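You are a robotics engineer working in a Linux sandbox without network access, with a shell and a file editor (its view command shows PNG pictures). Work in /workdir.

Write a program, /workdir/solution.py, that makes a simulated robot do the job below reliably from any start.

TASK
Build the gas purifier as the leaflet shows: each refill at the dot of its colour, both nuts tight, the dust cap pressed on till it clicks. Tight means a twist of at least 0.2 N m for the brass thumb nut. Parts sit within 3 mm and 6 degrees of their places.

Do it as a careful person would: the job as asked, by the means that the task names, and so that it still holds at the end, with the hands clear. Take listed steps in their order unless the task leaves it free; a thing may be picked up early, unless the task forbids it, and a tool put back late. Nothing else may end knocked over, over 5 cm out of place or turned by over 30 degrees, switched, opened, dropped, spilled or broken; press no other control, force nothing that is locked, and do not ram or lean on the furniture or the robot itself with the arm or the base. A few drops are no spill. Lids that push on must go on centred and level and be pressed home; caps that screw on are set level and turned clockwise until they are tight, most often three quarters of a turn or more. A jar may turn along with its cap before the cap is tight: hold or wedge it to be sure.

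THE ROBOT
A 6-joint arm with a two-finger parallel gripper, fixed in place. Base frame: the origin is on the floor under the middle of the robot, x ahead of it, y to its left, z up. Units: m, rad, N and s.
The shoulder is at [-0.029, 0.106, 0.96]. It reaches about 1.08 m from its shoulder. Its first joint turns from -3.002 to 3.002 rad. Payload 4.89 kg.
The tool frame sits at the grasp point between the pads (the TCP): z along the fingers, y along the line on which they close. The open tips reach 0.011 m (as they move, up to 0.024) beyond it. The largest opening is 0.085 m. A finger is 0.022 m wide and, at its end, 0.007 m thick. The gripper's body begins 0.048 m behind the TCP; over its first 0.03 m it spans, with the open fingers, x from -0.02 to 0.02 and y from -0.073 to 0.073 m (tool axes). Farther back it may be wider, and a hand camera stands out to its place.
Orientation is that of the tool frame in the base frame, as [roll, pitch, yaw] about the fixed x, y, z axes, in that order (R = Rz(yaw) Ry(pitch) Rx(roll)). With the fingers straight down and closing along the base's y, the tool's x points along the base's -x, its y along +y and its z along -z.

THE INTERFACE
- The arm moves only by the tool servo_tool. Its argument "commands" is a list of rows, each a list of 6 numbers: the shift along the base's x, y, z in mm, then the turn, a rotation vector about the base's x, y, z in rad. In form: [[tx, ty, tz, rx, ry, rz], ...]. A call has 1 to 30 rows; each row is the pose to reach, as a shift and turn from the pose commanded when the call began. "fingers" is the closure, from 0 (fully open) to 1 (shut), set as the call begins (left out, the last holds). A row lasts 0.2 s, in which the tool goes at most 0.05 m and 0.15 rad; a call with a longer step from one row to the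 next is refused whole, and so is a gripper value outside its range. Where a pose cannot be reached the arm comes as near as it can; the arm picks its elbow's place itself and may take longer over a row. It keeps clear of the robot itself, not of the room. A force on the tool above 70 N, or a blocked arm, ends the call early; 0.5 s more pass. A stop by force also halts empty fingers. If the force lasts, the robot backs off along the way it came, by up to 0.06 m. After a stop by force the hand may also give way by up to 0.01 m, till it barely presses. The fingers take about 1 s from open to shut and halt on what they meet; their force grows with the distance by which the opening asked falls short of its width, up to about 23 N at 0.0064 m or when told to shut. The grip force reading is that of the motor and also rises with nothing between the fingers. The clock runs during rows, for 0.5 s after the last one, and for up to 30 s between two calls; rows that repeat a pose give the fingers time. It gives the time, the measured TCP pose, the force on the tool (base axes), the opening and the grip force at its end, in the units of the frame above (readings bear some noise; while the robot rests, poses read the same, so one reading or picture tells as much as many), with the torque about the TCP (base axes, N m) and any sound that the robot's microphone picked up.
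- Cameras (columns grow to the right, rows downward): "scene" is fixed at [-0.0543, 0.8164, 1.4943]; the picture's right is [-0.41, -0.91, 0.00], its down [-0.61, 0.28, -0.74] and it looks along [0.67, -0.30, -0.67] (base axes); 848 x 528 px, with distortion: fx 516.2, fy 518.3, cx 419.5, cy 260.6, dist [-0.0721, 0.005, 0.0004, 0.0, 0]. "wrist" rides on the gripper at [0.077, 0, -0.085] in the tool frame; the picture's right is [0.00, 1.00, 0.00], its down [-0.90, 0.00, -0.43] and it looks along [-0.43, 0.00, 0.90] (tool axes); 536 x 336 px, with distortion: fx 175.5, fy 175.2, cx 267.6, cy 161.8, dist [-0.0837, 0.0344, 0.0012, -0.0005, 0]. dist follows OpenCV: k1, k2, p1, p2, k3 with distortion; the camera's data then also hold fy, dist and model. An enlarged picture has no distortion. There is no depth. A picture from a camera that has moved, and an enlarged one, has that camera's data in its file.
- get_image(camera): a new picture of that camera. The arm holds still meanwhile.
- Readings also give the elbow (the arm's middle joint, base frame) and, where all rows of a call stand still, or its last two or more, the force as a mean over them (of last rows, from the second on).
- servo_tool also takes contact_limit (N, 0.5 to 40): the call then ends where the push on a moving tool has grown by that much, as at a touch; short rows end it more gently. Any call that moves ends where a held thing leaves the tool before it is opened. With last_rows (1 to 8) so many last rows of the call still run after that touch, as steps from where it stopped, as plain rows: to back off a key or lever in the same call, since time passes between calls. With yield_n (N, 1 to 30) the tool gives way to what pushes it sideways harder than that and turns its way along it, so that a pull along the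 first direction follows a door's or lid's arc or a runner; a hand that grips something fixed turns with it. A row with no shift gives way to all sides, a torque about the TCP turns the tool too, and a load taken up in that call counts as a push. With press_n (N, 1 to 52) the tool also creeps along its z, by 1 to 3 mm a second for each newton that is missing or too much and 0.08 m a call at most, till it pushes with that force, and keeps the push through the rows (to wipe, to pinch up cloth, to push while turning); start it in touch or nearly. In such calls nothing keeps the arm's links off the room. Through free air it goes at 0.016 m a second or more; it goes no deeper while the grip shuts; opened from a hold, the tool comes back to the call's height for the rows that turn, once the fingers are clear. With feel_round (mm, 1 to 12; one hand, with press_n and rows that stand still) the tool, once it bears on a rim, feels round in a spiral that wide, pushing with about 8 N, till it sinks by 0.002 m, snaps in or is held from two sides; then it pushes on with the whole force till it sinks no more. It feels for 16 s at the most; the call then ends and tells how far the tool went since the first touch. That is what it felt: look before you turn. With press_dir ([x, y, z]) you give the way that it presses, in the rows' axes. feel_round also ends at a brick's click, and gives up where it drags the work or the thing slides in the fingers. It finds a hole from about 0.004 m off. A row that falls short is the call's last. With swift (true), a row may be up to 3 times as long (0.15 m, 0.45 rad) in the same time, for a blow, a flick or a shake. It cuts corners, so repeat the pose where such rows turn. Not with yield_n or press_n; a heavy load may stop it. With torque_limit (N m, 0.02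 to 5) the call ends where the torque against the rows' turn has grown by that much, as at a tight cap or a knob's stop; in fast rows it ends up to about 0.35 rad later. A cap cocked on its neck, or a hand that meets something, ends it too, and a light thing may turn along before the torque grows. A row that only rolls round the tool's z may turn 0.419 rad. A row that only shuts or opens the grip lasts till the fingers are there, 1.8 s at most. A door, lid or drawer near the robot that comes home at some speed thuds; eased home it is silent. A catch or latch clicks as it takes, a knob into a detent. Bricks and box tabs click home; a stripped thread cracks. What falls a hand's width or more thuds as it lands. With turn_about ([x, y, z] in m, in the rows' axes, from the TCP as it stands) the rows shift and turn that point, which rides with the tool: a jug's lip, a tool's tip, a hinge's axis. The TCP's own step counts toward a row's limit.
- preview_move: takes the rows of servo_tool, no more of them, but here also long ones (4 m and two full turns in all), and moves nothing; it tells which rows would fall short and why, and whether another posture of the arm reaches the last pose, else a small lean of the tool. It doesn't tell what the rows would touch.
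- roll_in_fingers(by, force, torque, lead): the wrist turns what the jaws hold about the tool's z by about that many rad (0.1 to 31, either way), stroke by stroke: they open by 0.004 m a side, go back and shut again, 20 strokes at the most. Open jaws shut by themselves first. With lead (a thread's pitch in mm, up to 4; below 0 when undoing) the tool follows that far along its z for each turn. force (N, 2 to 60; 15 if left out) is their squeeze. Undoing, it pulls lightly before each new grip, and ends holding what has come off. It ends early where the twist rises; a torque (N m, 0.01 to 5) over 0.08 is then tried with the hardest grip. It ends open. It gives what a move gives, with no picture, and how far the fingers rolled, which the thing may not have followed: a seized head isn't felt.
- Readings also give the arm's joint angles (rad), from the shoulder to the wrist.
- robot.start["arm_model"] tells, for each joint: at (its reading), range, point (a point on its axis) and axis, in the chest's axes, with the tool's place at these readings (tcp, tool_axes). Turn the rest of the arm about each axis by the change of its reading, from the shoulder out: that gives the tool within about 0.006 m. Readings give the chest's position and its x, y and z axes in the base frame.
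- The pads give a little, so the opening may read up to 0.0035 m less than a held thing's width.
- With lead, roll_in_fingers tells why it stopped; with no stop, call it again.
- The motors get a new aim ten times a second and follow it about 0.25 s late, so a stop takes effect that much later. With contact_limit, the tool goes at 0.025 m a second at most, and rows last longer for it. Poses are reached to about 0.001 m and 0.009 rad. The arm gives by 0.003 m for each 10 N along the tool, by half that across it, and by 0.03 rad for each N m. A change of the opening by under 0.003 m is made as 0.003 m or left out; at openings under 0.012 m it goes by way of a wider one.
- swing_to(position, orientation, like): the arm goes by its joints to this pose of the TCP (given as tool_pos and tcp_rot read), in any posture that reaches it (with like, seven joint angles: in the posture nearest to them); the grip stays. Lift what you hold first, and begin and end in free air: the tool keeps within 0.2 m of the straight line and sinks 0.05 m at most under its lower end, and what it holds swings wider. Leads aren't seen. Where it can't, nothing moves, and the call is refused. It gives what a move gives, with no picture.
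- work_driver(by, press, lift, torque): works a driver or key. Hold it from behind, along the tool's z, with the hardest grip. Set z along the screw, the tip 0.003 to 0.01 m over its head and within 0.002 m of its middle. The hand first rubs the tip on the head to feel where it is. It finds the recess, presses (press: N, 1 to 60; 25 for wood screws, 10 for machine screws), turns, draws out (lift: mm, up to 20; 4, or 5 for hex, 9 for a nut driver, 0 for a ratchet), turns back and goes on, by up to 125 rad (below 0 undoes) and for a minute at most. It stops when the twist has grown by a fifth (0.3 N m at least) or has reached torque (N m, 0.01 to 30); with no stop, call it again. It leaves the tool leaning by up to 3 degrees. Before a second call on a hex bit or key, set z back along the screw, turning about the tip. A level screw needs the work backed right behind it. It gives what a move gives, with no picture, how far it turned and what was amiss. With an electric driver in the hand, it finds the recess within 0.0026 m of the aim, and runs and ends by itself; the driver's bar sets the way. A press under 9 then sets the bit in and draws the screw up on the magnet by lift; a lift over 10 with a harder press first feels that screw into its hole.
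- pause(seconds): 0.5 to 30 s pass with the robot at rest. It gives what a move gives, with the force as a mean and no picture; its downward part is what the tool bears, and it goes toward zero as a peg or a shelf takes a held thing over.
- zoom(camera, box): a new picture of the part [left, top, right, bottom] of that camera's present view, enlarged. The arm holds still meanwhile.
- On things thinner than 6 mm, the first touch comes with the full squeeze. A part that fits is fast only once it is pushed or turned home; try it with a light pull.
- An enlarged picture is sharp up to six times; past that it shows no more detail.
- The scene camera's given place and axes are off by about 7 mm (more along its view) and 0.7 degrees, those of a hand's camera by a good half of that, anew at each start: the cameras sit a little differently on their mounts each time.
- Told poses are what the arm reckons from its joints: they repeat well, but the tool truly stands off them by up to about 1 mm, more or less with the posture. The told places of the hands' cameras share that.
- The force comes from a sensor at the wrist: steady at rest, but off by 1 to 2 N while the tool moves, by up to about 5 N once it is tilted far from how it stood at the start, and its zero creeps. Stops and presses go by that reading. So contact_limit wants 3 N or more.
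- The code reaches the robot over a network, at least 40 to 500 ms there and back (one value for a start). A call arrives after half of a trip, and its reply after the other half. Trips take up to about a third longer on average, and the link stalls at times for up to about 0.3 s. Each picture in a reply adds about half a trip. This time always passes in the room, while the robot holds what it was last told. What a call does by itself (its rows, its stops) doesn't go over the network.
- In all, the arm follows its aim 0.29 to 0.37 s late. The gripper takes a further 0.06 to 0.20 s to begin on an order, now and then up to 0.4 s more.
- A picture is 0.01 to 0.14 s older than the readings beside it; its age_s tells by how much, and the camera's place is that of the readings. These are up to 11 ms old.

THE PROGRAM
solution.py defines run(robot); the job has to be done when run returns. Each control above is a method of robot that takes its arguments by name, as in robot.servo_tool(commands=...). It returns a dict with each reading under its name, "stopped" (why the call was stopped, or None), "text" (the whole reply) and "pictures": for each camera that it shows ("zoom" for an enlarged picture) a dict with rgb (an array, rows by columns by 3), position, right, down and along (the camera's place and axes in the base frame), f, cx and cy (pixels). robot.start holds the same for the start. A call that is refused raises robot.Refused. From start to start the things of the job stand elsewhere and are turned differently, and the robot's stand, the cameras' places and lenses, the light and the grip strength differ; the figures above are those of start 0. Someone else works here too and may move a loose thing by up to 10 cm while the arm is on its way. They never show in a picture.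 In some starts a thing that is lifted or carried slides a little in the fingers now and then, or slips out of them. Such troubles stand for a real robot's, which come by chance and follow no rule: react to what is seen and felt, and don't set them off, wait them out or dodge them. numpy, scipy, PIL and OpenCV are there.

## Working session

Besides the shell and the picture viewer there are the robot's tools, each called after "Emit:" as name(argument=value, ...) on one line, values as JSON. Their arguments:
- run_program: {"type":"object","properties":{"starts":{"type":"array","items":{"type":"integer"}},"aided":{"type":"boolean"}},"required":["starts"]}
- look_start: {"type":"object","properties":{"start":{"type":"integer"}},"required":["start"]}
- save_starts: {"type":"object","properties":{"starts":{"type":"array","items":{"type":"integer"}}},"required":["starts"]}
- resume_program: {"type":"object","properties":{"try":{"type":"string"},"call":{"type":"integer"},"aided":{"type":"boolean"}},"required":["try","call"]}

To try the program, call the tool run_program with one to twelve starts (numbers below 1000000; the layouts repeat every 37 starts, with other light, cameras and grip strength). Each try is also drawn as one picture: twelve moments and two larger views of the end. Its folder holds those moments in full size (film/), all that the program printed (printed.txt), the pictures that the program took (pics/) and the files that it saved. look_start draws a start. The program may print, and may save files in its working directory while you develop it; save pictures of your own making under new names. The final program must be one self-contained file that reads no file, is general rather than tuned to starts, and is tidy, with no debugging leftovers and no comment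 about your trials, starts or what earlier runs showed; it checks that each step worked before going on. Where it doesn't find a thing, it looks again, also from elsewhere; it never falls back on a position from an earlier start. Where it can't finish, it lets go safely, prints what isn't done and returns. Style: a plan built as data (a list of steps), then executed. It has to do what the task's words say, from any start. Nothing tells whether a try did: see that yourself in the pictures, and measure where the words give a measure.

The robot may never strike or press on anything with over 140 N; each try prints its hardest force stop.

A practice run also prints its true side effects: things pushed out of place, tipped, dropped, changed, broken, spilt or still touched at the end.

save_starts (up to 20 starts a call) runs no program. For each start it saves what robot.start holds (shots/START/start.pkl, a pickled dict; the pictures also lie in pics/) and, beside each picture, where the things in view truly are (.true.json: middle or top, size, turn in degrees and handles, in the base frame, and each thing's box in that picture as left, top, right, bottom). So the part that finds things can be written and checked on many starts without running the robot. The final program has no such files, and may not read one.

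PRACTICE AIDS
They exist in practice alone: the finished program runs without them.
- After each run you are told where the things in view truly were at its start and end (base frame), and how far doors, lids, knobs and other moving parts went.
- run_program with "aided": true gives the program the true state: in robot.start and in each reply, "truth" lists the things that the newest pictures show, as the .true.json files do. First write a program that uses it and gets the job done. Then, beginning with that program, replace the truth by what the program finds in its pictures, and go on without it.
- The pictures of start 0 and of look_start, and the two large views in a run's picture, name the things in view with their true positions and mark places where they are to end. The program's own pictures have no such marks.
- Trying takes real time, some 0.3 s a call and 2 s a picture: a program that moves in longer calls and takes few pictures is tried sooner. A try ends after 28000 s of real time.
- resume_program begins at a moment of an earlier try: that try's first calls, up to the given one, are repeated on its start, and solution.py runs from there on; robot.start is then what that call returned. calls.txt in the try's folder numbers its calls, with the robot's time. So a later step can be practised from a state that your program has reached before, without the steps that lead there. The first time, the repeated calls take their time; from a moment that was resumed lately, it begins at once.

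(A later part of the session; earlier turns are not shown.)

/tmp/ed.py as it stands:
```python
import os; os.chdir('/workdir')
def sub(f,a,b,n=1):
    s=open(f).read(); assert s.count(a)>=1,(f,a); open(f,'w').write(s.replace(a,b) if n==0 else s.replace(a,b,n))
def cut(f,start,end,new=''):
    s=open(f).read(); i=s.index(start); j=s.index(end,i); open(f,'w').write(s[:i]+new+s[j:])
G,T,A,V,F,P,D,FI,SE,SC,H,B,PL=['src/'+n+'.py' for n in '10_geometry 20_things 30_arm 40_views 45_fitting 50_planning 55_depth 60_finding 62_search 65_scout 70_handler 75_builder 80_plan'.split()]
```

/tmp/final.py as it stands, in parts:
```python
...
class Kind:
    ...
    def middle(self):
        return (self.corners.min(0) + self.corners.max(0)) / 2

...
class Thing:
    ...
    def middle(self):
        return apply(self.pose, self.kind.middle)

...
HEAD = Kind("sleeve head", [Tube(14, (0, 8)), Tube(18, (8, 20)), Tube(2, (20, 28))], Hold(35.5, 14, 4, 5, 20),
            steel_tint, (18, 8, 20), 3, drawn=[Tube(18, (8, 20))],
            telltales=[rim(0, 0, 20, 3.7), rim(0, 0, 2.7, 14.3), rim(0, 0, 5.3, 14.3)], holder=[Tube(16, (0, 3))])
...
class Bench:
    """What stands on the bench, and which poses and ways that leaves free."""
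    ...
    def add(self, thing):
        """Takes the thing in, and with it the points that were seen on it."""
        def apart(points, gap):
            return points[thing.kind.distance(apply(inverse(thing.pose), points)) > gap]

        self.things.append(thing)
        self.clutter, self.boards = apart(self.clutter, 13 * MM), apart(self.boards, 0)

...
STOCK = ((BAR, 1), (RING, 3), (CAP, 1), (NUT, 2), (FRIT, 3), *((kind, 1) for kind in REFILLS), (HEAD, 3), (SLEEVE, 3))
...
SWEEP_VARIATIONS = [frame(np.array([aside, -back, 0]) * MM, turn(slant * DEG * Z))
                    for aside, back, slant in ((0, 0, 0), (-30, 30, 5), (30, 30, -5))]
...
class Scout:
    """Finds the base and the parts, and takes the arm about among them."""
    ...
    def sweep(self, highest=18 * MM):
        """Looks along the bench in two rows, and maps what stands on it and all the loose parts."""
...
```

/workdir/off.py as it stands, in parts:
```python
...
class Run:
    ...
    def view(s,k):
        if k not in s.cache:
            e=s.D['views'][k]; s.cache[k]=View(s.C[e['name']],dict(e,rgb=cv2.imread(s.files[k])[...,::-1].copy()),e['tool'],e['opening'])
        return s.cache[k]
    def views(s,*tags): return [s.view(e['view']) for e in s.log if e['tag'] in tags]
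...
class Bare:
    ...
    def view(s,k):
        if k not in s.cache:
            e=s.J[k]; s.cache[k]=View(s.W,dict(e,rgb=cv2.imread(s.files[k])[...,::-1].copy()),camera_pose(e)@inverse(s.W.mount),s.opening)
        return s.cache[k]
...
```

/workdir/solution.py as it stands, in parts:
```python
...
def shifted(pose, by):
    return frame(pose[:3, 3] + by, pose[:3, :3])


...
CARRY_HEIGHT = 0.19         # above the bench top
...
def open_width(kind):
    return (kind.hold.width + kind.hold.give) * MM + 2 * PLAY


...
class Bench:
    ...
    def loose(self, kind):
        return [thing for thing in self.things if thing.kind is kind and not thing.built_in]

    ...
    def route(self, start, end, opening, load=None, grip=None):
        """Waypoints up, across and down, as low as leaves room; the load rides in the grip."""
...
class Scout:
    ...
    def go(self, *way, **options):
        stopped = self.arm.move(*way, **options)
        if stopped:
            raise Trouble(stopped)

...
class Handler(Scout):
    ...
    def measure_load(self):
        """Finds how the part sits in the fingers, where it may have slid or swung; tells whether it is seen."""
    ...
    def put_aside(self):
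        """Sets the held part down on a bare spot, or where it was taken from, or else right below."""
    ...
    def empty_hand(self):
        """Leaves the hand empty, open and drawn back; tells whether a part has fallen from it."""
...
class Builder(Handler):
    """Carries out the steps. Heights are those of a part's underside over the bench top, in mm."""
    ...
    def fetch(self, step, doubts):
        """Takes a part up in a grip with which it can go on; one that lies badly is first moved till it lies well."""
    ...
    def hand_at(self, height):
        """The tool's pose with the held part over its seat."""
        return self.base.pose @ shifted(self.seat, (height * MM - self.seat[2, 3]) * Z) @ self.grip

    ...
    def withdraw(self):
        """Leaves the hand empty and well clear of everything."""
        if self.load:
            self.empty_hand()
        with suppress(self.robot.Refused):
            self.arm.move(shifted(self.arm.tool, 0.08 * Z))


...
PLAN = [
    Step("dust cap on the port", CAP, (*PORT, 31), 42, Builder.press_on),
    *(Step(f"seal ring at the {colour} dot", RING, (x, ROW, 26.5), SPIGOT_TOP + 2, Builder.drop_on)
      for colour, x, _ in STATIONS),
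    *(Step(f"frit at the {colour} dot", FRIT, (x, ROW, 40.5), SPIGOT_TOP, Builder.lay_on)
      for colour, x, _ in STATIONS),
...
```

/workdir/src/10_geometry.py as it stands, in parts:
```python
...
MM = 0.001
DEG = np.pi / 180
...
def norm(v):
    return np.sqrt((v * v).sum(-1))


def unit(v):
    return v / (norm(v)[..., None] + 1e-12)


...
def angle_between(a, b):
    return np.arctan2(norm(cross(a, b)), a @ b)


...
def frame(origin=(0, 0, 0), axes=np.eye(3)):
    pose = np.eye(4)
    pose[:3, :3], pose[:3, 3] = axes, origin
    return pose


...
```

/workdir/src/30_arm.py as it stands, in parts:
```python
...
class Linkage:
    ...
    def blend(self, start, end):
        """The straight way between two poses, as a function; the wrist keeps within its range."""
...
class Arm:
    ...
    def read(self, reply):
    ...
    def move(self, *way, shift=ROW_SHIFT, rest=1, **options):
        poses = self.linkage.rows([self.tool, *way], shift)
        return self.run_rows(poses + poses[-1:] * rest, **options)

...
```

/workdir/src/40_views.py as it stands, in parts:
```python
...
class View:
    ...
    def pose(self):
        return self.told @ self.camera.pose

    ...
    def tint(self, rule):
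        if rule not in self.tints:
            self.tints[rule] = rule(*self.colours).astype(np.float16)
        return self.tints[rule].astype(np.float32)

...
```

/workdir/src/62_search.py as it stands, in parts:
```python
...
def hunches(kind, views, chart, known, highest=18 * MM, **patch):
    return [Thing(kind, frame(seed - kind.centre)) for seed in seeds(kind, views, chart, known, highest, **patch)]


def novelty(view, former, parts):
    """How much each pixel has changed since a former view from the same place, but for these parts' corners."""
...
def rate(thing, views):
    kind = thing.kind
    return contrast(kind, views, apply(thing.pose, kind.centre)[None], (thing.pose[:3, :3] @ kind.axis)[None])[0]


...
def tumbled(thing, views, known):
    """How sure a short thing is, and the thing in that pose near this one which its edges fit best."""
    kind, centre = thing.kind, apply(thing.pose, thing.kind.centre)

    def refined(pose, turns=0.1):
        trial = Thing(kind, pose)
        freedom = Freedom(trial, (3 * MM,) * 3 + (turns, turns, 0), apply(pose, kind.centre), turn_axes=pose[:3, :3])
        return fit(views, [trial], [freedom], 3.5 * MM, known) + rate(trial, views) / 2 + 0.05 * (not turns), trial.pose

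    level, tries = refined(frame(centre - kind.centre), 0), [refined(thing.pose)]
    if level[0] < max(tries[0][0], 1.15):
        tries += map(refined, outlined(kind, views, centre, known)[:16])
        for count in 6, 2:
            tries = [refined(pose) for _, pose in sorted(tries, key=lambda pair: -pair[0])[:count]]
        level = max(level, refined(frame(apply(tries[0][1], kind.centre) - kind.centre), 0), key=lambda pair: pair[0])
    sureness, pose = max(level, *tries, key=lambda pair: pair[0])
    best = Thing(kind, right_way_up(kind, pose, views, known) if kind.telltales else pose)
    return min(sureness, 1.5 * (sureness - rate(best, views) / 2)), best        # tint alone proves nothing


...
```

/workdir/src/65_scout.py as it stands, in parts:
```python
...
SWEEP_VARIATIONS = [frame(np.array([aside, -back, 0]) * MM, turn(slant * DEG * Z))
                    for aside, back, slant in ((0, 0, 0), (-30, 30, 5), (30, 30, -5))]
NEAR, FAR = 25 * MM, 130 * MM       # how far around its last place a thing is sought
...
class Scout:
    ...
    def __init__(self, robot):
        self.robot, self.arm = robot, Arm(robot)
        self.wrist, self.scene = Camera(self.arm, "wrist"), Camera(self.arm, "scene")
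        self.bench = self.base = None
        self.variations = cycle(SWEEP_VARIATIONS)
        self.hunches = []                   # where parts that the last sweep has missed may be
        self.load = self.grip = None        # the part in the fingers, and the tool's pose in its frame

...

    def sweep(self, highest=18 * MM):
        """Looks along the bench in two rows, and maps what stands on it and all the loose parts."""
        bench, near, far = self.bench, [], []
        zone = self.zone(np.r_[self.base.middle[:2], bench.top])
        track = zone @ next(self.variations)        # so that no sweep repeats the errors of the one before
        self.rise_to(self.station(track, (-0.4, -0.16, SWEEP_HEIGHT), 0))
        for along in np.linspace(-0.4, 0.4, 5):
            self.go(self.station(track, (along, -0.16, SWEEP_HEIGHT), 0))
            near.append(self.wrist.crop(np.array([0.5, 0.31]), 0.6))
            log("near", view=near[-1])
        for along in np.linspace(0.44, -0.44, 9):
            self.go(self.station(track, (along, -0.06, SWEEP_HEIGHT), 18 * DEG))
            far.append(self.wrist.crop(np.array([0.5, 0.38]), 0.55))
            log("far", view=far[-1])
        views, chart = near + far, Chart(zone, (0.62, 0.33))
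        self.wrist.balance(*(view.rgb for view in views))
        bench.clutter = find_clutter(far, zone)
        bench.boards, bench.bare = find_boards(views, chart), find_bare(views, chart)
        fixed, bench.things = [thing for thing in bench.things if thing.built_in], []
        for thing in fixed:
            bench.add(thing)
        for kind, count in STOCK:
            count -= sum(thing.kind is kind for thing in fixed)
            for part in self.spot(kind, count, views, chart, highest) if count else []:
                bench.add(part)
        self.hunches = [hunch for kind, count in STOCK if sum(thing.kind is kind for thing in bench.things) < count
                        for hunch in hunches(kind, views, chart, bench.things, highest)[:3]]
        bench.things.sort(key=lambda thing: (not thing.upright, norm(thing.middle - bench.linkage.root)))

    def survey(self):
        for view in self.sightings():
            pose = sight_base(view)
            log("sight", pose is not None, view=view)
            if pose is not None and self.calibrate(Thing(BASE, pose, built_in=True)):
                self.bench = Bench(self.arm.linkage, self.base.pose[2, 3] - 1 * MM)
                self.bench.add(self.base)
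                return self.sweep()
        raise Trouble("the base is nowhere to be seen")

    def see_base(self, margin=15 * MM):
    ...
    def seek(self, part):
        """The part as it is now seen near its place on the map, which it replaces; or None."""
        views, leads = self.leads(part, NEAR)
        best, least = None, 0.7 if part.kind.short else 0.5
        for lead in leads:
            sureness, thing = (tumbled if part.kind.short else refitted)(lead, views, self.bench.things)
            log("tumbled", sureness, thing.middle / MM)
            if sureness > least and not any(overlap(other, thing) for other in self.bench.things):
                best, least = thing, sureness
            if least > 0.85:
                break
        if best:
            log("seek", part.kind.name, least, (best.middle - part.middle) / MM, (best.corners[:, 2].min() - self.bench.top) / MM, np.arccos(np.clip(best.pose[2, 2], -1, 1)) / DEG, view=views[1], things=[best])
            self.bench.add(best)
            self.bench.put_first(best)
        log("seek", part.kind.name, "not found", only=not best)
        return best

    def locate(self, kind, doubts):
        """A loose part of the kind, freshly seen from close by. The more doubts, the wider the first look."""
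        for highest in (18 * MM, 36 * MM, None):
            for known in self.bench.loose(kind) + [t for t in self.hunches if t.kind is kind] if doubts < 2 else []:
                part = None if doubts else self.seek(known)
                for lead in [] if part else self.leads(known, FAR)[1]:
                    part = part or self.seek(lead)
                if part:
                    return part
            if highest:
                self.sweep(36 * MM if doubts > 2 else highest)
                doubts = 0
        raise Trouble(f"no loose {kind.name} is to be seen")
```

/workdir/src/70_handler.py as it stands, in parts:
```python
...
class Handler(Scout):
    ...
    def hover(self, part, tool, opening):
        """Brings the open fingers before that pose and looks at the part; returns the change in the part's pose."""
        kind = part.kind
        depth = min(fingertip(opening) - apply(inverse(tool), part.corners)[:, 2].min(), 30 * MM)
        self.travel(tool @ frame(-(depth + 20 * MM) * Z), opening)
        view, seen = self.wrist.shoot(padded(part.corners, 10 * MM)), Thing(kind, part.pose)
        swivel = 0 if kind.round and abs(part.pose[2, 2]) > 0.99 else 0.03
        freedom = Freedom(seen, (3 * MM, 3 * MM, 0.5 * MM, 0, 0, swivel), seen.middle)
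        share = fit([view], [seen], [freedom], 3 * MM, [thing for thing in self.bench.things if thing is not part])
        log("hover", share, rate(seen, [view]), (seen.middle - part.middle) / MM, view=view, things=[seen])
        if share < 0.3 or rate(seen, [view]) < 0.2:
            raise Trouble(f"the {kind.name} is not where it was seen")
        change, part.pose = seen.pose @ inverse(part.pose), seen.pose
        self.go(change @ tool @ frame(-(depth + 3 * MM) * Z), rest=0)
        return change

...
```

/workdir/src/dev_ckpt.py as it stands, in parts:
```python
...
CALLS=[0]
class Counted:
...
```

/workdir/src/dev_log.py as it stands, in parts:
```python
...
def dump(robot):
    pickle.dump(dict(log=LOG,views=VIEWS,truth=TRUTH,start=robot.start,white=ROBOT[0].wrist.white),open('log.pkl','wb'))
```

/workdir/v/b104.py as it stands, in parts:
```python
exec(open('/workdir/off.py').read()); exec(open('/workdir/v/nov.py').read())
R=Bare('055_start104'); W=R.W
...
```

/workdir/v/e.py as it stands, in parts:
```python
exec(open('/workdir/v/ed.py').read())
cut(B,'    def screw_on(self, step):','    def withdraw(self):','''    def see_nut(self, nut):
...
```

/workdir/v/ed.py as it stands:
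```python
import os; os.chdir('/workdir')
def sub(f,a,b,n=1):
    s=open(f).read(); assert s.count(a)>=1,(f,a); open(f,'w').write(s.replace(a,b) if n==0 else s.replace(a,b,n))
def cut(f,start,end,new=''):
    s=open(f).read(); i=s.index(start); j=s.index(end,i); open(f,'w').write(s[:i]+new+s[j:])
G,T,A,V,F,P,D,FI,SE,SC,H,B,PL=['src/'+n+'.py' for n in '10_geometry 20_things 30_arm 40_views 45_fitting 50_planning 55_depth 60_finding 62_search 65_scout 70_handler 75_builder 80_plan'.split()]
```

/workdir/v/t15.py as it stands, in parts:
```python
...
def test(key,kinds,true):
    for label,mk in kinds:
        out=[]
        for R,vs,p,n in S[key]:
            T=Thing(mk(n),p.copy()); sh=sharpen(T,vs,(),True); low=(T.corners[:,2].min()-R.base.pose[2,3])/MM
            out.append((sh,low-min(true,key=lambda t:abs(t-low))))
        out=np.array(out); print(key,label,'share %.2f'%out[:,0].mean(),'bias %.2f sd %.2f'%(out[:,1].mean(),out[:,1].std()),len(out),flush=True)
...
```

```bash
cd /workdir; cat > v/t2.py <<'EOF'
import glob,re,numpy as np
ok=[];bad=[]
for d in sorted(glob.glob('runs/04[4-9]*')+glob.glob('runs/05[0-4]*')):
    try: L=open(d+'/log.txt').read().split('\n')
    except: continue
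    for i,l in enumerate(L):
        m=re.match(r'\s*\S+ hover#\d+ (\S+) (\S+)',l)
        if m:
            s,r=map(float,m.groups()); kind=[x for x in L[:i] if ' seek#' in x][-1].split()[2:4]
            (bad if 'not where' in L[i+1] else ok).append((s,r,kind[0],d[5:]))
print(len(ok),len(bad)); print(sorted(bad,reverse=True)[:14]); print(sorted(bad,key=lambda t:-t[1])[:6]); print(sorted(ok,key=lambda t:t[1])[:14]); print(sorted(ok)[:14])
EOF
python3 v/t2.py
cat > v/e1.py <<'EOF'
exec(open('/workdir/v/ed.py').read())
sub(SC,'''                    for aside, back, slant in ((0, 0, 0), (-30, 30, 5), (30, 30, -5))]''','''                    for aside, back, slant in ((0, 0, 0), (0, 0, 0), (-30, 30, 5), (0, 0, 0), (30, 30, -5))]''')
sub(SC,'''        self.variations = cycle(SWEEP_VARIATIONS)
''','''        self.tracks = None                  # of the sweeps: the first one's shows what has changed, the others more
        self.first_sweep = None             # its views, and the corners of the parts as they stood
''')
sub(SC,'''    def sweep(self, highest=18 * MM):''','''    def sweep(self, wanted=None, highest=18 * MM):''')
sub(SC,'''        zone = self.zone(np.r_[self.base.middle[:2], bench.top])
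        track = zone @ next(self.variations)        # so that no sweep repeats the errors of the one before
''','''        zone, track = self.zone(np.r_[self.base.middle[:2], bench.top]), next(self.tracks)
''')
sub(SC,'''        self.hunches = [hunch for kind, count in STOCK if sum(thing.kind is kind for thing in bench.things) < count
                        for hunch in hunches(kind, views, chart, bench.things, highest)[:3]]
''','''        self.hunches = list(self.suspect(wanted, views, chart, highest))
''')
sub(SC,'''    def survey(self):''','''    def suspect(self, wanted, views, chart, highest):
        """Where the wanted kind and any missing one may lie: first where the bench has changed, then by their tint."""
        things, changes = self.bench.things, {}
        parts = [thing.corners for thing in things if thing is not self.base]
        formers, earlier = self.first_sweep = self.first_sweep or (views, parts)
        if formers is not views and norm(formers[0].eye - views[0].eye) < 8 * MM:
            changes = {view: novelty(view, former, earlier + parts) for view, former in zip(views, formers)}
        for kind, count in STOCK:
            if kind is wanted or sum(thing.kind is kind for thing in things) < count:
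                if changes:
                    yield from hunches(kind, views, chart, things, highest, image_of=changes.get, least=0.15)[:2]
                yield from hunches(kind, views, chart, things, highest)[:3]

    def survey(self):''')
sub(SC,'''                self.bench.add(self.base)
                return self.sweep()''','''                self.bench.add(self.base)
                zone = self.zone(np.r_[self.base.middle[:2], self.bench.top])
                self.tracks = cycle([zone @ variation for variation in SWEEP_VARIATIONS])
                return self.sweep()''')
sub(SC,'self.sweep(36 * MM if doubts > 2 else highest)','self.sweep(kind, 36 * MM if doubts > 2 else highest)')
EOF
python3 v/e1.py; grep -n "sweep(" src/*.py; cat src/dev_ckpt.py; cat src/80_plan.py src/90_run.py
```

```text
src/65_scout.py:110:    def sweep(self, wanted=None, highest=18 * MM):
src/65_scout.py:159:                return self.sweep()
src/65_scout.py:260:                self.sweep(kind, 36 * MM if doubts > 2 else highest)


import base64, zlib, copy, io
CALLS=[0]
class Counted:
    def __init__(s,robot,start): s._r=robot; s.start=start; s.Refused=robot.Refused
    def __getattr__(s,n):
        f=getattr(s._r,n)
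        def g(**k):
            r=f(**k); CALLS[0]+=1; return r
        return g
KINDS={k.name:k for k in [*[v for v in list(globals().values()) if isinstance(v,Kind)],*REFILLS,RING]}
class P(pickle.Pickler):
    def persistent_id(s,o): return ('kind',o.name) if isinstance(o,Kind) else None
class U(pickle.Unpickler):
    def persistent_load(s,p): return KINDS[p[1]]
def pack(B,extra):
    st=dict(B.robot.start); st['pictures']={k:dict(v,rgb=v['rgb'].shape) for k,v in st['pictures'].items()}; st.pop('truth',None)
    b=B.bench; ids={id(t):i for i,t in enumerate(b.things)}
    D=dict(start=st,cam=B.wrist.pose,white=B.wrist.white,top=b.top,things=[(t.kind,dict((k,v) for k,v in t.__dict__.items() if k!='kind')) for t in b.things],base=ids[id(B.base)],
           maps=[m.astype(np.float32) for m in (b.clutter,b.boards,b.bare)],reply={k:v for k,v in B.arm.reply.items() if k not in('pictures','truth')},calls=CALLS[0],extra=extra)
    f=io.BytesIO(); P(f).dump(D); return zlib.compress(f.getvalue())
def checkpoint(B,k):
    open('ck%02d_call%d.bin'%(k,CALLS[0]),'wb').write(pack(B,k))
def restore(robot,blob):
    D=U(io.BytesIO(zlib.decompress(base64.b64decode(blob)))).load(); st=D['start']
    for v in st['pictures'].values(): v['rgb']=np.full(v['rgb'],128,np.uint8)
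    B=Builder(Counted(robot,st)); B.wrist.pose,B.wrist.white=D['cam'],D['white']; B.arm.read(D['reply']); CALLS[0]=D['calls']
    b=B.bench=Bench(B.arm.linkage,D['top']); b.clutter,b.boards,b.bare=[m.astype(float) for m in D['maps']]
    for kind,d in D['things']:
        t=Thing(kind,d['pose']); t.__dict__.update(d); b.things.append(t)
    B.base=b.things[D['base']]
    return B,D['extra']
STATE=None; ONLY=None


# ---------------------------------------------------------------------------------------------
# The plan
# ---------------------------------------------------------------------------------------------

STATIONS = tuple(zip(("blue", "green", "black"), COLUMNS, REFILLS))
PLAN = [
    Step("dust cap on the port", CAP, (*PORT, 31), 42, Builder.press_on),
    *(Step(f"seal ring at the {colour} dot", RING, (x, ROW, 26.5), SPIGOT_TOP + 2, Builder.drop_on)
      for colour, x, _ in STATIONS),
    *(Step(f"frit at the {colour} dot", FRIT, (x, ROW, 40.5), SPIGOT_TOP, Builder.lay_on)
      for colour, x, _ in STATIONS),
    *(Step(f"{refill.name} at its dot", refill, (x, ROW, 49.5), SPIGOT_TOP, Builder.lay_on)
      for _, x, refill in STATIONS),
    *(Step(f"sleeve at the {colour} dot", SLEEVE, (x, ROW, 31.5), 122, Builder.lay_on)
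      for colour, x, _ in STATIONS),
    *(Step(f"sleeve head at the {colour} dot", HEAD, (x, ROW, 125.5), 133.5, Builder.lay_on)
      for colour, x, _ in STATIONS),
    Step("clamp bar over the studs", BAR, (0, ROW, 145.5), STUD_TOP, Builder.lay_on),
    *(Step(f"thumb nut at the {colour} end", NUT, (x, ROW, 157.5), STUD_TOP, Builder.screw_on)
      for colour, x in (("blue", -108), ("black", 108))),
    Step("first thumb nut still tight", NUT, (-108, ROW, 157.5), STUD_TOP, Builder.screw_on),
]


def run(robot):
    builder, left = Builder(robot), list(PLAN)
    try:
        builder.survey()
        while left:
            builder.carry_out(left[0])
            print(f"Done: {left[0].title}")
            del left[0]
    except Exception as trouble:        # whatever it is, the hand still has to let go safely
        print(f"Giving up: {trouble}")
        print("Not done:", "; ".join(step.title for step in left))
    builder.withdraw()Traceback (most recent call last):
  File "/workdir/v/t2.py", line 9, in <module>
    s,r=map(float,m.groups()); kind=[x for x in L[:i] if ' seek#' in x][-1].split()[2:4]
                                    ~~~~~~~~~~~~~~~~~~~~~~~~~~~~~~~~~~~^^^^
IndexError: list index out of range
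```

```bash
cd /workdir; sed -i 's/^    B.base=b.things\[D\[.base.\]\]$/&\n    B.tracks=cycle([B.zone(np.r_[B.base.middle[:2],b.top])@v for v in SWEEP_VARIATIONS])/' src/dev_ckpt.py; sed -i "s/kind=\[x for x in L\[:i\] if ' seek#' in x\]\[-1\]/kind=(['a b ? ?']+[x for x in L[:i] if ' seek#' in x])[-1]/" v/t2.py; python3 v/t2.py
sed -i "s|; exec(open('/workdir/v/nov.py').read())||" v/b104.py
cat > v/t.py <<'EOF'
exec(open('/workdir/v/b104.py').read())
C=np.array([.7844,.3554,.7677]); A=unit(np.array([-.9,.38,-.23]))
now=[t for t in now if not (t.kind is HEAD and t is now[15])]
def log(*a,only=True,**k):
    if only and a[0]=='seeds': print(*a)
S=Scout.__new__(Scout); S.base=base; S.bench=Bench(R.arm.linkage,top); S.first_sweep=None; S.bench.things=[base]+old[1:]
print(list(S.suspect(None,ref,chart,18*MM)))
for k in 214,300:
    S.bench.things=list(now); t0=time.time()
    for h in S.suspect(HEAD,[R.view(j) for j in range(k,k+14)],chart,18*MM): print(k,h.kind.name,np.round((h.middle-C)/MM))
    print(time.time()-t0)
for ks in 208,386:
  vs=[R.view(k) for k in range(ks,ks+3)]
  for off in (-3,-3,14),(7,5,-5),(-8,8,10):
    t0=time.time(); s,T=tumbled(Thing(HEAD,frame(C+np.array(off)*MM-HEAD.centre)),vs,now); print(s,np.round((T.middle-C)/MM),angle_between(T.pose[:3,2],A)/DEG,time.time()-t0)
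EOF
timeout 500 python3 v/t.py
```

```text
883 12
[(0.86, 0.0, '?', '046_start3'), (0.75, 0.0, '?', '046_start26'), (0.37, 0.2, 'black', '049_start11'), (0.29, 0.71, 'black', '049_start24'), (0.05, 0.15, 'sleeve', '049_start11'), (0.03, 0.0, 'blue', '047_start22'), (0.02, 0.07, 'seal', '045_start15'), (0.01, 0.0, 'thumb', '054_start32'), (0.0, 0.0, 'dust', '044_start15'), (0.0, 0.0, '?', '046_start9'), (0.0, 0.0, '?', '046_start26'), (0.0, 0.0, '?', '046_start26')]
[(0.29, 0.71, 'black', '049_start24'), (0.37, 0.2, 'black', '049_start11'), (0.05, 0.15, 'sleeve', '049_start11'), (0.02, 0.07, 'seal', '045_start15'), (0.0, 0.0, 'dust', '044_start15'), (0.0, 0.0, '?', '046_start26')]
[(0.41, 0.22, 'sleeve', '049_start1'), (0.78, 0.23, 'black', '054_start33'), (0.81, 0.25, 'sleeve', '044_start15'), (0.81, 0.28, 'black', '051_start6'), (0.82, 0.29, '?', '046_start9'), (0.79, 0.3, 'black', '044_start6'), (0.56, 0.3, 'sleeve', '047_start22'), (0.69, 0.3, 'sleeve', '052_start13'), (1.0, 0.33, 'dust', '048_start5'), (0.74, 0.33, 'sleeve', '054_start33'), (0.72, 0.34, 'sleeve', '049_start14'), (0.79, 0.35, 'sleeve', '048_start1'), (0.77, 0.35, 'black', '049_start1'), (0.73, 0.35, 'black', '050_start11')]
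[(0.4, 0.39, 'black', '049_start11'), (0.41, 0.22, 'sleeve', '049_start1'), (0.41, 0.52, 'sleeve', '047_start14'), (0.43, 0.63, 'sleeve', '051_start3'), (0.43, 0.72, 'clamp', '049_start24'), (0.44, 0.7, 'sleeve', '054_start32'), (0.47, 0.55, 'sleeve', '054_start31'), (0.47, 0.56, 'black', '053_start29'), (0.48, 0.6, 'sleeve', '053_start27'), (0.48, 0.69, 'sleeve', '052_start20'), (0.49, 0.6, 'black', '049_start24'), (0.49, 0.69, 'sleeve', '054_start32'), (0.5, 0.48, 'sleeve', '054_start32'), (0.51, 0.67, 'sleeve', '053_start25')]
cal 1.0 [0.66710565 0.45498334 0.83863902]
[]
seeds sleeve head [0.39725947]
214 sleeve head [ 0. -3.  8.]
214 sleeve head [-374.  613.   -4.]
214 sleeve head [-417.  650.    8.]
214 sleeve head [-612.  372.   -4.]
2.0109004974365234
seeds sleeve head [0.40040845]
300 sleeve head [ 0. -3.  8.]
300 sleeve head [-374.  613.   -4.]
300 sleeve head [-614.  371.   -4.]
300 sleeve head [-419.  648.    8.]
1.3353970050811768
0.7152819666870944 [ 1. -1.  0.] 5.2182764696672645 5.962062835693359
0.7833671869378905 [ 0. -0.  0.] 1.5393478197842434 6.218013763427734
0.7150507150772798 [ 1. -1.  0.] 5.230155944345479 6.093844175338745
0.7952091357710955 [-0. -0.  0.] 0.5114709596371125 6.4941630363464355
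0.8001619454359719 [-0. -0.  0.] 0.2787648590500805 6.173251390457153
0.7978481842180745 [-0. -0.  0.] 0.27880352900786204 6.0929200649261475
```

```bash
cd /workdir; cat > v/e1.py <<'EOF'
exec(open('/workdir/v/ed.py').read())
sub(H,'''        if share < 0.3 or rate(seen, [view]) < 0.2:
''','''        tint = rate(seen, [view])
        if share < 0.25 or tint < 0.1 or share + tint < 0.55:
''')
sub(SE,'''    return min(sureness, 1.5 * (sureness - rate(best, views) / 2)), best        # tint alone proves nothing
''','''    tint = rate(best, views)
    return min(sureness, 1.5 * (sureness - tint / 2), 5 * tint), best       # neither tint nor edges alone prove it
''')
sub(SC,'0.7 if part.kind.short else 0.5','0.65 if part.kind.short else 0.5')
EOF
python3 v/e1.py; cat src/dev_x.py src/dev_run.py; cat dev.sh; ls runs/055_start104 runs/054_start33
```

```text
def force_pose(B,kind,tilt):
    bench=B.bench
    for _ in range(3):
        part=B.locate(kind,0); now=angle_between(Z,part.pose[:3,2])/DEG
        if abs(now-tilt)<30: log('posed',kind.name,now); return
        goal=90 if abs(now-tilt)>125 else tilt; mid=round((now+goal)/2)
        c=bench.best_carry(part,slant_grips(kind,(mid,mid+10,mid-10)),bench.free_places(part,goal)[::1 if goal==90 else 7])
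        log('force',kind.name,now,goal,c and c.cost)
        if not c: return
        B.pick(part,c); B.set_down(c.left)
def hold_and_return(B,step):
    for _ in range(4):
        try:
            B.fetch(step,0); B.go(shifted(B.arm.tool,.1*Z)); B.measure_load(); log('HELD',step.kind.name); B.put_aside(); return
        except Trouble as e: log('TROUBLE',e); B.empty_hand()
def drop_ring(B,step,where,rng):
    bench=B.bench; B.fetch(step,0); ring=B.load; obs=bench.obstacles(ring); h=.012
    if where=='edge':
        t=KDTree(bench.boards[:,:2]); n=np.array([len(x) for x in t.query_ball_point(bench.boards[:,:2],.021)]); P_=bench.boards[(n>24)&(n<34)]
        P_=P_[np.argsort(norm(P_-ring.middle))][:300:10]; spots=[np.r_[p[:2],bench.top+.014] for p in P_]
    elif where=='plate': spots=[apply(B.base.pose,np.array([x,y,34])*MM) for x,y in ((-30,-20),(30,-20),(-30,82),(30,82),(0,82))]
    elif where=='on': spots=[apply(B.base.pose,np.array([x,y,66])*MM) for x,y in ((30,8),(-30,8),(30,60))]
    elif where=='frit': spots=[t.middle+.016*Z+.014*heading(rng.uniform(0,6.3)) for t in bench.loose(FRIT)]
    elif where=='tall': spots=[t.middle*[1,1,0]+(bench.top+.085)*Z+.034*heading(rng.uniform(0,6.3)) for k in REFILLS for t in bench.loose(k)]
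    for s in spots:
        pl,_=bench.easiest(ring,spins(RING,frame(s)),B.grip,obs)
        if pl is not None: break
    log('DROP',where,pl is not None,s/MM)
    if pl is None: return B.put_aside()
    B.travel(pl@B.grip); B.let_go(); ring.pose=shifted(ring.pose,(bench.top+.008-ring.pose[2,3])*Z)
def run(robot):
    import traceback
    B=Builder(Counted(robot,robot.start)); ROBOT[0]=B; rng=np.random.default_rng(1)
    def guarded(f,*a):
        try: f(*a)
        except Trouble as e: log('FAILED',e); B.empty_hand()
    try:
        B.survey(); n=layout(B); log('layout',n)
        if n in (1,5):
            if n==5: guarded(force_pose,B,CAP,180)
            else: guarded(force_pose,B,CAP,90)
            log('STEP',0); guarded(B.carry_out,PLAN[0])
            if n==5: guarded(force_pose,B,NUT,180)
            else: B.bench.put_first(min(B.bench.loose(NUT),key=lambda t:abs(t.pose[2,2])))
            log('STEP',17); hold_and_return(B,PLAN[17])
            if n==1:
                guarded(force_pose,B,HEAD,153); log('STEP',13); hold_and_return(B,PLAN[13])
            guarded(force_pose,B,FRIT,90); log('STEP',4); guarded(B.carry_out,PLAN[4])
        else:
            for k,where in zip((1,2,3),('edge','plate','tall') if n==7 else ('frit','on','edge')):
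                guarded(drop_ring,B,PLAN[k],where,rng); log('STEP',k); guarded(B.carry_out,PLAN[k])
    except Exception as e:
        traceback.print_exc(); log('ERROR',repr(e))
    B.withdraw(); dump(B.robot)

def run(robot):
    import traceback
    first=0
    if STATE: B,first=restore(robot,STATE)
    else: B=Builder(Counted(robot,robot.start))
    ROBOT[0]=B
    try:
        if not STATE: B.survey()
        for k,step in enumerate(PLAN):
            if k<first or (ONLY and k not in ONLY): continue
            log('STEP',k,step.title,'call',CALLS[0]); checkpoint(B,k)
            try: B.carry_out(step)
            except Trouble as e: print('FAILED',step.title,e); log('FAILED',step.title,e)
        checkpoint(B,k+1); log('DONE'); print('all done')
    except Exception as e:
        traceback.print_exc(); log('ERROR',repr(e))
    try: B.withdraw()
    except Exception as e: log('ERROR',repr(e))
    dump(B.robot)
#!/bin/bash
# dev.sh [RUNDIR STEP|-] [ONLY python expr] [runfile]
cd /workdir; : > /tmp/dev_state.py
if [ -n "$1" ] && [ "$1" != "-" ]; then f=$(ls runs/$1/ck$(printf %02d $2)_*); echo "STATE='$(base64 -w0 $f)'" >> /tmp/dev_state.py; echo $f; fi
[ -n "$3" ] && echo "ONLY=$3" >> /tmp/dev_state.py
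./build.sh src/dev_log.py src/dev_ckpt.py /tmp/dev_state.py ${4:-src/dev_run.py}
runs/054_start33:
calls.txt
ck00_call42.bin
ck01_call66.bin
ck02_call121.bin
ck03_call176.bin
ck04_call230.bin
ck05_call257.bin
ck06_call283.bin
ck07_call309.bin
ck08_call372.bin
ck09_call416.bin
ck10_call442.bin
ck11_call513.bin
ck12_call558.bin
ck13_call603.bin
ck14_call674.bin
ck15_call701.bin
ck16_call789.bin
ck17_call818.bin
ck18_call856.bin
ck19_call894.bin
ck20_call901.bin
film
film.png
log.pkl
log.txt
pics
printed.txt
solution.py

runs/055_start104:
calls.txt
film
film.png
pics
printed.txt
solution.py
```

```bash
cd /workdir
cat > src/dev_drop.py <<'EOF'
def layout(B): return int(abs(B.base.middle[0]*1e3))
def recover(B,step,doubts):
    for _ in range(5):
        try:
            B.fetch(step,doubts); B.go(shifted(B.arm.tool,.05*Z)); B.measure_load(); log('HELD',step.kind.name,'call',CALLS[0]); return True
        except Trouble as e:
            log('TROUBLE',e); doubts=max(doubts+1,2*B.empty_hand())
            if 'no loose' in str(e) and doubts>3: break
    log('FAILED',step.title); return False
def drop(B,step,rng):
    before=shifted(B.hand_at(CARRY_HEIGHT/MM),-40*MM*B.base.pose[:3,1])
    way=B.bench.route(B.arm.tool,before,B.arm.opening,B.load,B.grip)
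    f=rng.uniform(.25,.9); mid=B.arm.linkage.blend(way[-3],way[-2])[0](f)
    B.arm.move(*way[:-2],mid); log('DROP',step.kind.name,mid[:3,3]/MM)
    B.arm.move(way[-2],opening=open_width(step.kind)); B.load=None
def run(robot):
    import traceback
    B=Builder(Counted(robot,robot.start)); ROBOT[0]=B
    try:
        B.survey(); rng=np.random.default_rng(layout(B))
        for k,times in (13,3),(17,1):
            step=PLAN[k]; log('STEP',k,step.title)
            if not recover(B,step,0): continue
            for t in B.bench.loose(step.kind):
                if t is not B.load: t.built_in=True
            for _ in range(times):
                drop(B,step,rng)
                if not recover(B,step,2): break
            if B.load: B.put_aside()
    except Exception as e:
        traceback.print_exc(); log('ERROR',repr(e))
    B.withdraw(); dump(B.robot)
EOF
sed -n '/^class Linkage/,$p' src/30_arm.py | sed -n '1,200p' | grep -n "def \|return" | head -50; ./dev.sh - - "" src/dev_drop.py; python3 -c "
exec(open('/workdir/solution.py').read())"
```

```text
4:    def __init__(self, start):
8:        def gap(a, b):
9:            return norm(cross(b - a, across))
17:    def solve(self, tool):
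22:            return None
26:            return None
32:            return None
40:        return first, last, np.concatenate(points) + self.root
42:    def blend(self, start, end):
52:        def at(s):
54:            return frame(start[:3, 3] + s * (end[:3, 3] - start[:3, 3]), axes)
58:        return at, norm(end[:3, 3] - start[:3, 3]), 6.1 * fastest
60:    def rows(self, way, shift=ROW_SHIFT, rotation=ROW_TURN):
67:        return poses or way[-1:]
73:    def __init__(self, robot):
79:    def read(self, reply):
87:        return reply["stopped"]
89:    def run_rows(self, poses, opening=None, **options):
90:        """Goes through the poses; returns why it stopped early, or None."""
100:                return stopped
102:        return None
104:    def move(self, *way, shift=ROW_SHIFT, rest=1, **options):
106:        return self.run_rows(poses + poses[-1:] * rest, **options)
108:    def press(self, force, rows=6, circling=0.0, **options):
111:        return self.run_rows(poses, press_n=force, press_dir=[0, 0, -1], **options)
113:    def set_fingers(self, opening):
114:        return self.run_rows([self.tool], opening)
```

Emit:
run_program(starts=[2,8,17,30], aided=true)

```text
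start 2: the program ran to its end; ended at 1554 s after 654 calls; force stops 0; side effects: pur nut0 on the floor; picture: runs/057_start2/film.png
truly, at the start (base frame, m): purifier base middle [0.656, 0.51, 0.838], turned -65.0 degrees; red seal ring middle [0.331, 0.699, 0.768], turned -45.0 degrees; bronze frit middle [0.38, 0.749, 0.768], turned -45.0 degrees; blue moisture refill middle [0.55, 0.706, 0.794], turned -45.0 degrees; clear sleeve middle [0.98, 0.431, 0.801], turned -121.0 degrees; sleeve head middle [0.802, 0.398, 0.772], turned -118.0 degrees; red seal ring middle [0.384, 0.646, 0.768], turned -45.0 degrees; bronze frit middle [0.433, 0.695, 0.768], turned -45.0 degrees; green oxygen refill middle [0.468, 0.822, 0.794], turned -36.0 degrees; clear sleeve middle [0.806, 0.541, 0.801], turned 76.0 degrees; sleeve head middle [0.859, 0.308, 0.772], turned -45.0 degrees; red seal ring middle [0.437, 0.593, 0.768], turned -45.0 degrees; bronze frit middle [0.486, 0.642, 0.768], turned -45.0 degrees; black hydrocarbon refill middle [0.509, 0.778, 0.794], turned 168.0 degrees; clear sleeve middle [0.936, 0.32, 0.809], turned -101.0 degrees; sleeve head middle [0.912, 0.255, 0.772], turned -45.0 degrees
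truly, at the end (base frame, m): purifier base middle [0.656, 0.51, 0.838], turned -65.0 degrees; red seal ring middle [0.331, 0.699, 0.768], turned -45.0 degrees; bronze frit middle [0.38, 0.749, 0.768], turned -45.0 degrees; blue moisture refill middle [0.55, 0.706, 0.794], turned -45.0 degrees; clear sleeve middle [0.98, 0.431, 0.801], turned -121.0 degrees; sleeve head middle [0.426, 0.471, 0.768], turned -58.0 degrees; red seal ring middle [0.384, 0.646, 0.768], turned -45.0 degrees; bronze frit middle [0.433, 0.695, 0.768], turned -45.0 degrees; green oxygen refill middle [0.468, 0.822, 0.794], turned -36.0 degrees; clear sleeve middle [0.806, 0.541, 0.801], turned 76.0 degrees; sleeve head middle [0.859, 0.308, 0.772], turned -45.0 degrees; red seal ring middle [0.437, 0.593, 0.768], turned -45.0 degrees; bronze frit middle [0.486, 0.642, 0.768], turned -45.0 degrees; black hydrocarbon refill middle [0.509, 0.778, 0.794], turned 168.0 degrees; clear sleeve middle [0.936, 0.32, 0.809], turned -101.0 degrees; sleeve head middle [0.912, 0.255, 0.772], turned -45.0 degrees

start 8: the program ran to its end; ended at 1729 s after 726 calls; force stops 0; side effects: none; picture: runs/057_start8/film.png
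truly, at the start (base frame, m): purifier base middle [0.583, 0.506, 0.838], turned 150.0 degrees; red seal ring middle [0.25, 0.689, 0.768], turned -41.0 degrees; bronze frit middle [0.295, 0.742, 0.768], turned -41.0 degrees; blue moisture refill middle [0.476, 0.772, 0.794], turned -14.0 degrees; clear sleeve middle [0.722, 0.59, 0.801], turned -67.0 degrees; sleeve head middle [0.756, 0.403, 0.772], turned -77.0 degrees; red seal ring middle [0.307, 0.64, 0.768], turned -41.0 degrees; bronze frit middle [0.352, 0.694, 0.768], turned -41.0 degrees; green oxygen refill middle [0.306, 0.888, 0.762], turned 48.0 degrees; clear sleeve middle [0.906, 0.44, 0.801], turned 35.0 degrees; sleeve head middle [0.788, 0.308, 0.772], turned -45.0 degrees; red seal ring middle [0.364, 0.592, 0.768], turned -41.0 degrees; bronze frit middle [0.409, 0.645, 0.768], turned -41.0 degrees; black hydrocarbon refill middle [0.435, 0.856, 0.784], turned 138.0 degrees; clear sleeve middle [0.774, 0.527, 0.801], turned 27.0 degrees; sleeve head middle [0.841, 0.255, 0.772], turned -45.0 degrees
truly, at the end (base frame, m): purifier base middle [0.583, 0.506, 0.838], turned 150.0 degrees; blue moisture refill middle [0.476, 0.772, 0.794], turned -14.0 degrees; clear sleeve middle [0.722, 0.59, 0.801], turned -67.0 degrees; sleeve head middle [0.752, 0.405, 0.772], turned -101.0 degrees; red seal ring middle [0.307, 0.64, 0.768], turned -41.0 degrees; bronze frit middle [0.352, 0.694, 0.768], turned -41.0 degrees; green oxygen refill middle [0.306, 0.888, 0.762], turned 48.0 degrees; clear sleeve middle [0.906, 0.44, 0.801], turned 35.0 degrees; sleeve head middle [0.465, 0.502, 0.768], turned 157.0 degrees; red seal ring middle [0.364, 0.592, 0.768], turned -41.0 degrees; bronze frit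 middle [0.409, 0.645, 0.768], turned -41.0 degrees; black hydrocarbon refill middle [0.435, 0.856, 0.784], turned 138.0 degrees; clear sleeve middle [0.774, 0.527, 0.801], turned 27.0 degrees; sleeve head middle [0.841, 0.255, 0.772], turned -45.0 degrees; teal clamp bar middle [0.703, 0.223, 0.772], turned -45.0 degrees; brass thumb nut middle [0.516, 0.301, 0.757], turned -84.0 degrees

start 17: the program ran to its end; ended at 1280 s after 524 calls; force stops 0; side effects: pur head1 on the floor; picture: runs/057_start17/film.png
truly, at the start (base frame, m): purifier base middle [0.546, 0.479, 0.838], turned -51.0 degrees; red seal ring middle [0.218, 0.66, 0.768], turned -41.0 degrees; bronze frit middle [0.263, 0.713, 0.768], turned -41.0 degrees; blue moisture refill middle [0.481, 0.691, 0.794], turned 153.0 degrees; clear sleeve middle [0.66, 0.53, 0.801], turned -161.0 degrees; sleeve head middle [0.771, 0.329, 0.772], turned -64.0 degrees; red seal ring middle [0.275, 0.611, 0.768], turned -41.0 degrees; bronze frit middle [0.32, 0.665, 0.768], turned -41.0 degrees; green oxygen refill middle [0.334, 0.832, 0.794], turned -37.0 degrees; clear sleeve middle [0.948, 0.212, 0.801], turned -168.0 degrees; sleeve head middle [0.754, 0.268, 0.772], turned -46.0 degrees; red seal ring middle [0.332, 0.563, 0.768], turned -41.0 degrees; bronze frit middle [0.377, 0.616, 0.768], turned -41.0 degrees; black hydrocarbon refill middle [0.448, 0.8, 0.762], turned 143.0 degrees; clear sleeve middle [0.76, 0.494, 0.801], turned 123.0 degrees; sleeve head middle [0.807, 0.215, 0.772], turned -46.0 degrees
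truly, at the end (base frame, m): purifier base middle [0.546, 0.479, 0.838], turned -51.0 degrees; red seal ring middle [0.218, 0.66, 0.768], turned -41.0 degrees; bronze frit middle [0.263, 0.713, 0.768], turned -41.0 degrees; blue moisture refill middle [0.481, 0.691, 0.794], turned 153.0 degrees; clear sleeve middle [0.66, 0.53, 0.801], turned -161.0 degrees; sleeve head middle [0.771, 0.329, 0.772], turned -64.0 degrees; red seal ring middle [0.275, 0.611, 0.768], turned -41.0 degrees; bronze frit middle [0.32, 0.665, 0.768], turned -41.0 degrees; green oxygen refill middle [0.334, 0.832, 0.794], turned -37.0 degrees; clear sleeve middle [0.948, 0.212, 0.801], turned -168.0 degrees; sleeve head middle [0.283, 0.466, 0.01], turned 39.0 degrees; red seal ring middle [0.332, 0.563, 0.768], turned -41.0 degrees; bronze frit middle [0.377, 0.616, 0.768], turned -41.0 degrees; black hydrocarbon refill middle [0.448, 0.8, 0.762], turned 143.0 degrees; clear sleeve middle [0.76, 0.494, 0.801], turned 123.0 degrees; sleeve head middle [0.807, 0.215, 0.772], turned -46.0 degrees

start 30: the program ran to its end; ended at 1873 s after 678 calls; force stops 0; side effects: pur head0 on the floor; picture: runs/057_start30/film.png
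truly, at the start (base frame, m): purifier base middle [0.667, 0.456, 0.838], turned -28.0 degrees; red seal ring middle [0.325, 0.629, 0.768], turned -45.0 degrees; bronze frit middle [0.375, 0.679, 0.768], turned -45.0 degrees; blue moisture refill middle [0.541, 0.699, 0.794], turned 179.0 degrees; clear sleeve middle [0.856, 0.466, 0.801], turned 73.0 degrees; sleeve head middle [0.806, 0.29, 0.772], turned -45.0 degrees; red seal ring middle [0.378, 0.576, 0.768], turned -45.0 degrees; bronze frit middle [0.428, 0.626, 0.768], turned -45.0 degrees; green oxygen refill middle [0.398, 0.827, 0.786], turned 71.0 degrees; clear sleeve middle [0.802, 0.54, 0.801], turned 121.0 degrees; sleeve head middle [0.879, 0.264, 0.772], turned -56.0 degrees; red seal ring middle [0.431, 0.523, 0.768], turned -45.0 degrees; bronze frit middle [0.481, 0.573, 0.768], turned -45.0 degrees; black hydrocarbon refill middle [0.488, 0.764, 0.794], turned 113.0 degrees; clear sleeve middle [0.98, 0.194, 0.809], turned -160.0 degrees; sleeve head middle [0.912, 0.184, 0.772], turned -45.0 degrees
truly, at the end (base frame, m): purifier base middle [0.667, 0.456, 0.838], turned -28.0 degrees; red seal ring middle [0.325, 0.629, 0.768], turned -45.0 degrees; bronze frit middle [0.375, 0.679, 0.768], turned -45.0 degrees; blue moisture refill middle [0.541, 0.699, 0.794], turned 179.0 degrees; clear sleeve middle [0.856, 0.466, 0.801], turned 73.0 degrees; sleeve head middle [0.122, 0.252, 0.01], turned -54.0 degrees; red seal ring middle [0.378, 0.576, 0.768], turned -45.0 degrees; bronze frit middle [0.428, 0.626, 0.768], turned -45.0 degrees; green oxygen refill middle [0.398, 0.827, 0.786], turned 71.0 degrees; clear sleeve middle [0.802, 0.54, 0.801], turned 121.0 degrees; sleeve head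 middle [0.879, 0.264, 0.772], turned -56.0 degrees; red seal ring middle [0.431, 0.523, 0.768], turned -45.0 degrees; bronze frit middle [0.481, 0.573, 0.768], turned -45.0 degrees; black hydrocarbon refill middle [0.488, 0.764, 0.794], turned 113.0 degrees; clear sleeve middle [0.98, 0.193, 0.809], turned -160.0 degrees; sleeve head middle [0.912, 0.184, 0.772], turned -45.0 degrees
```

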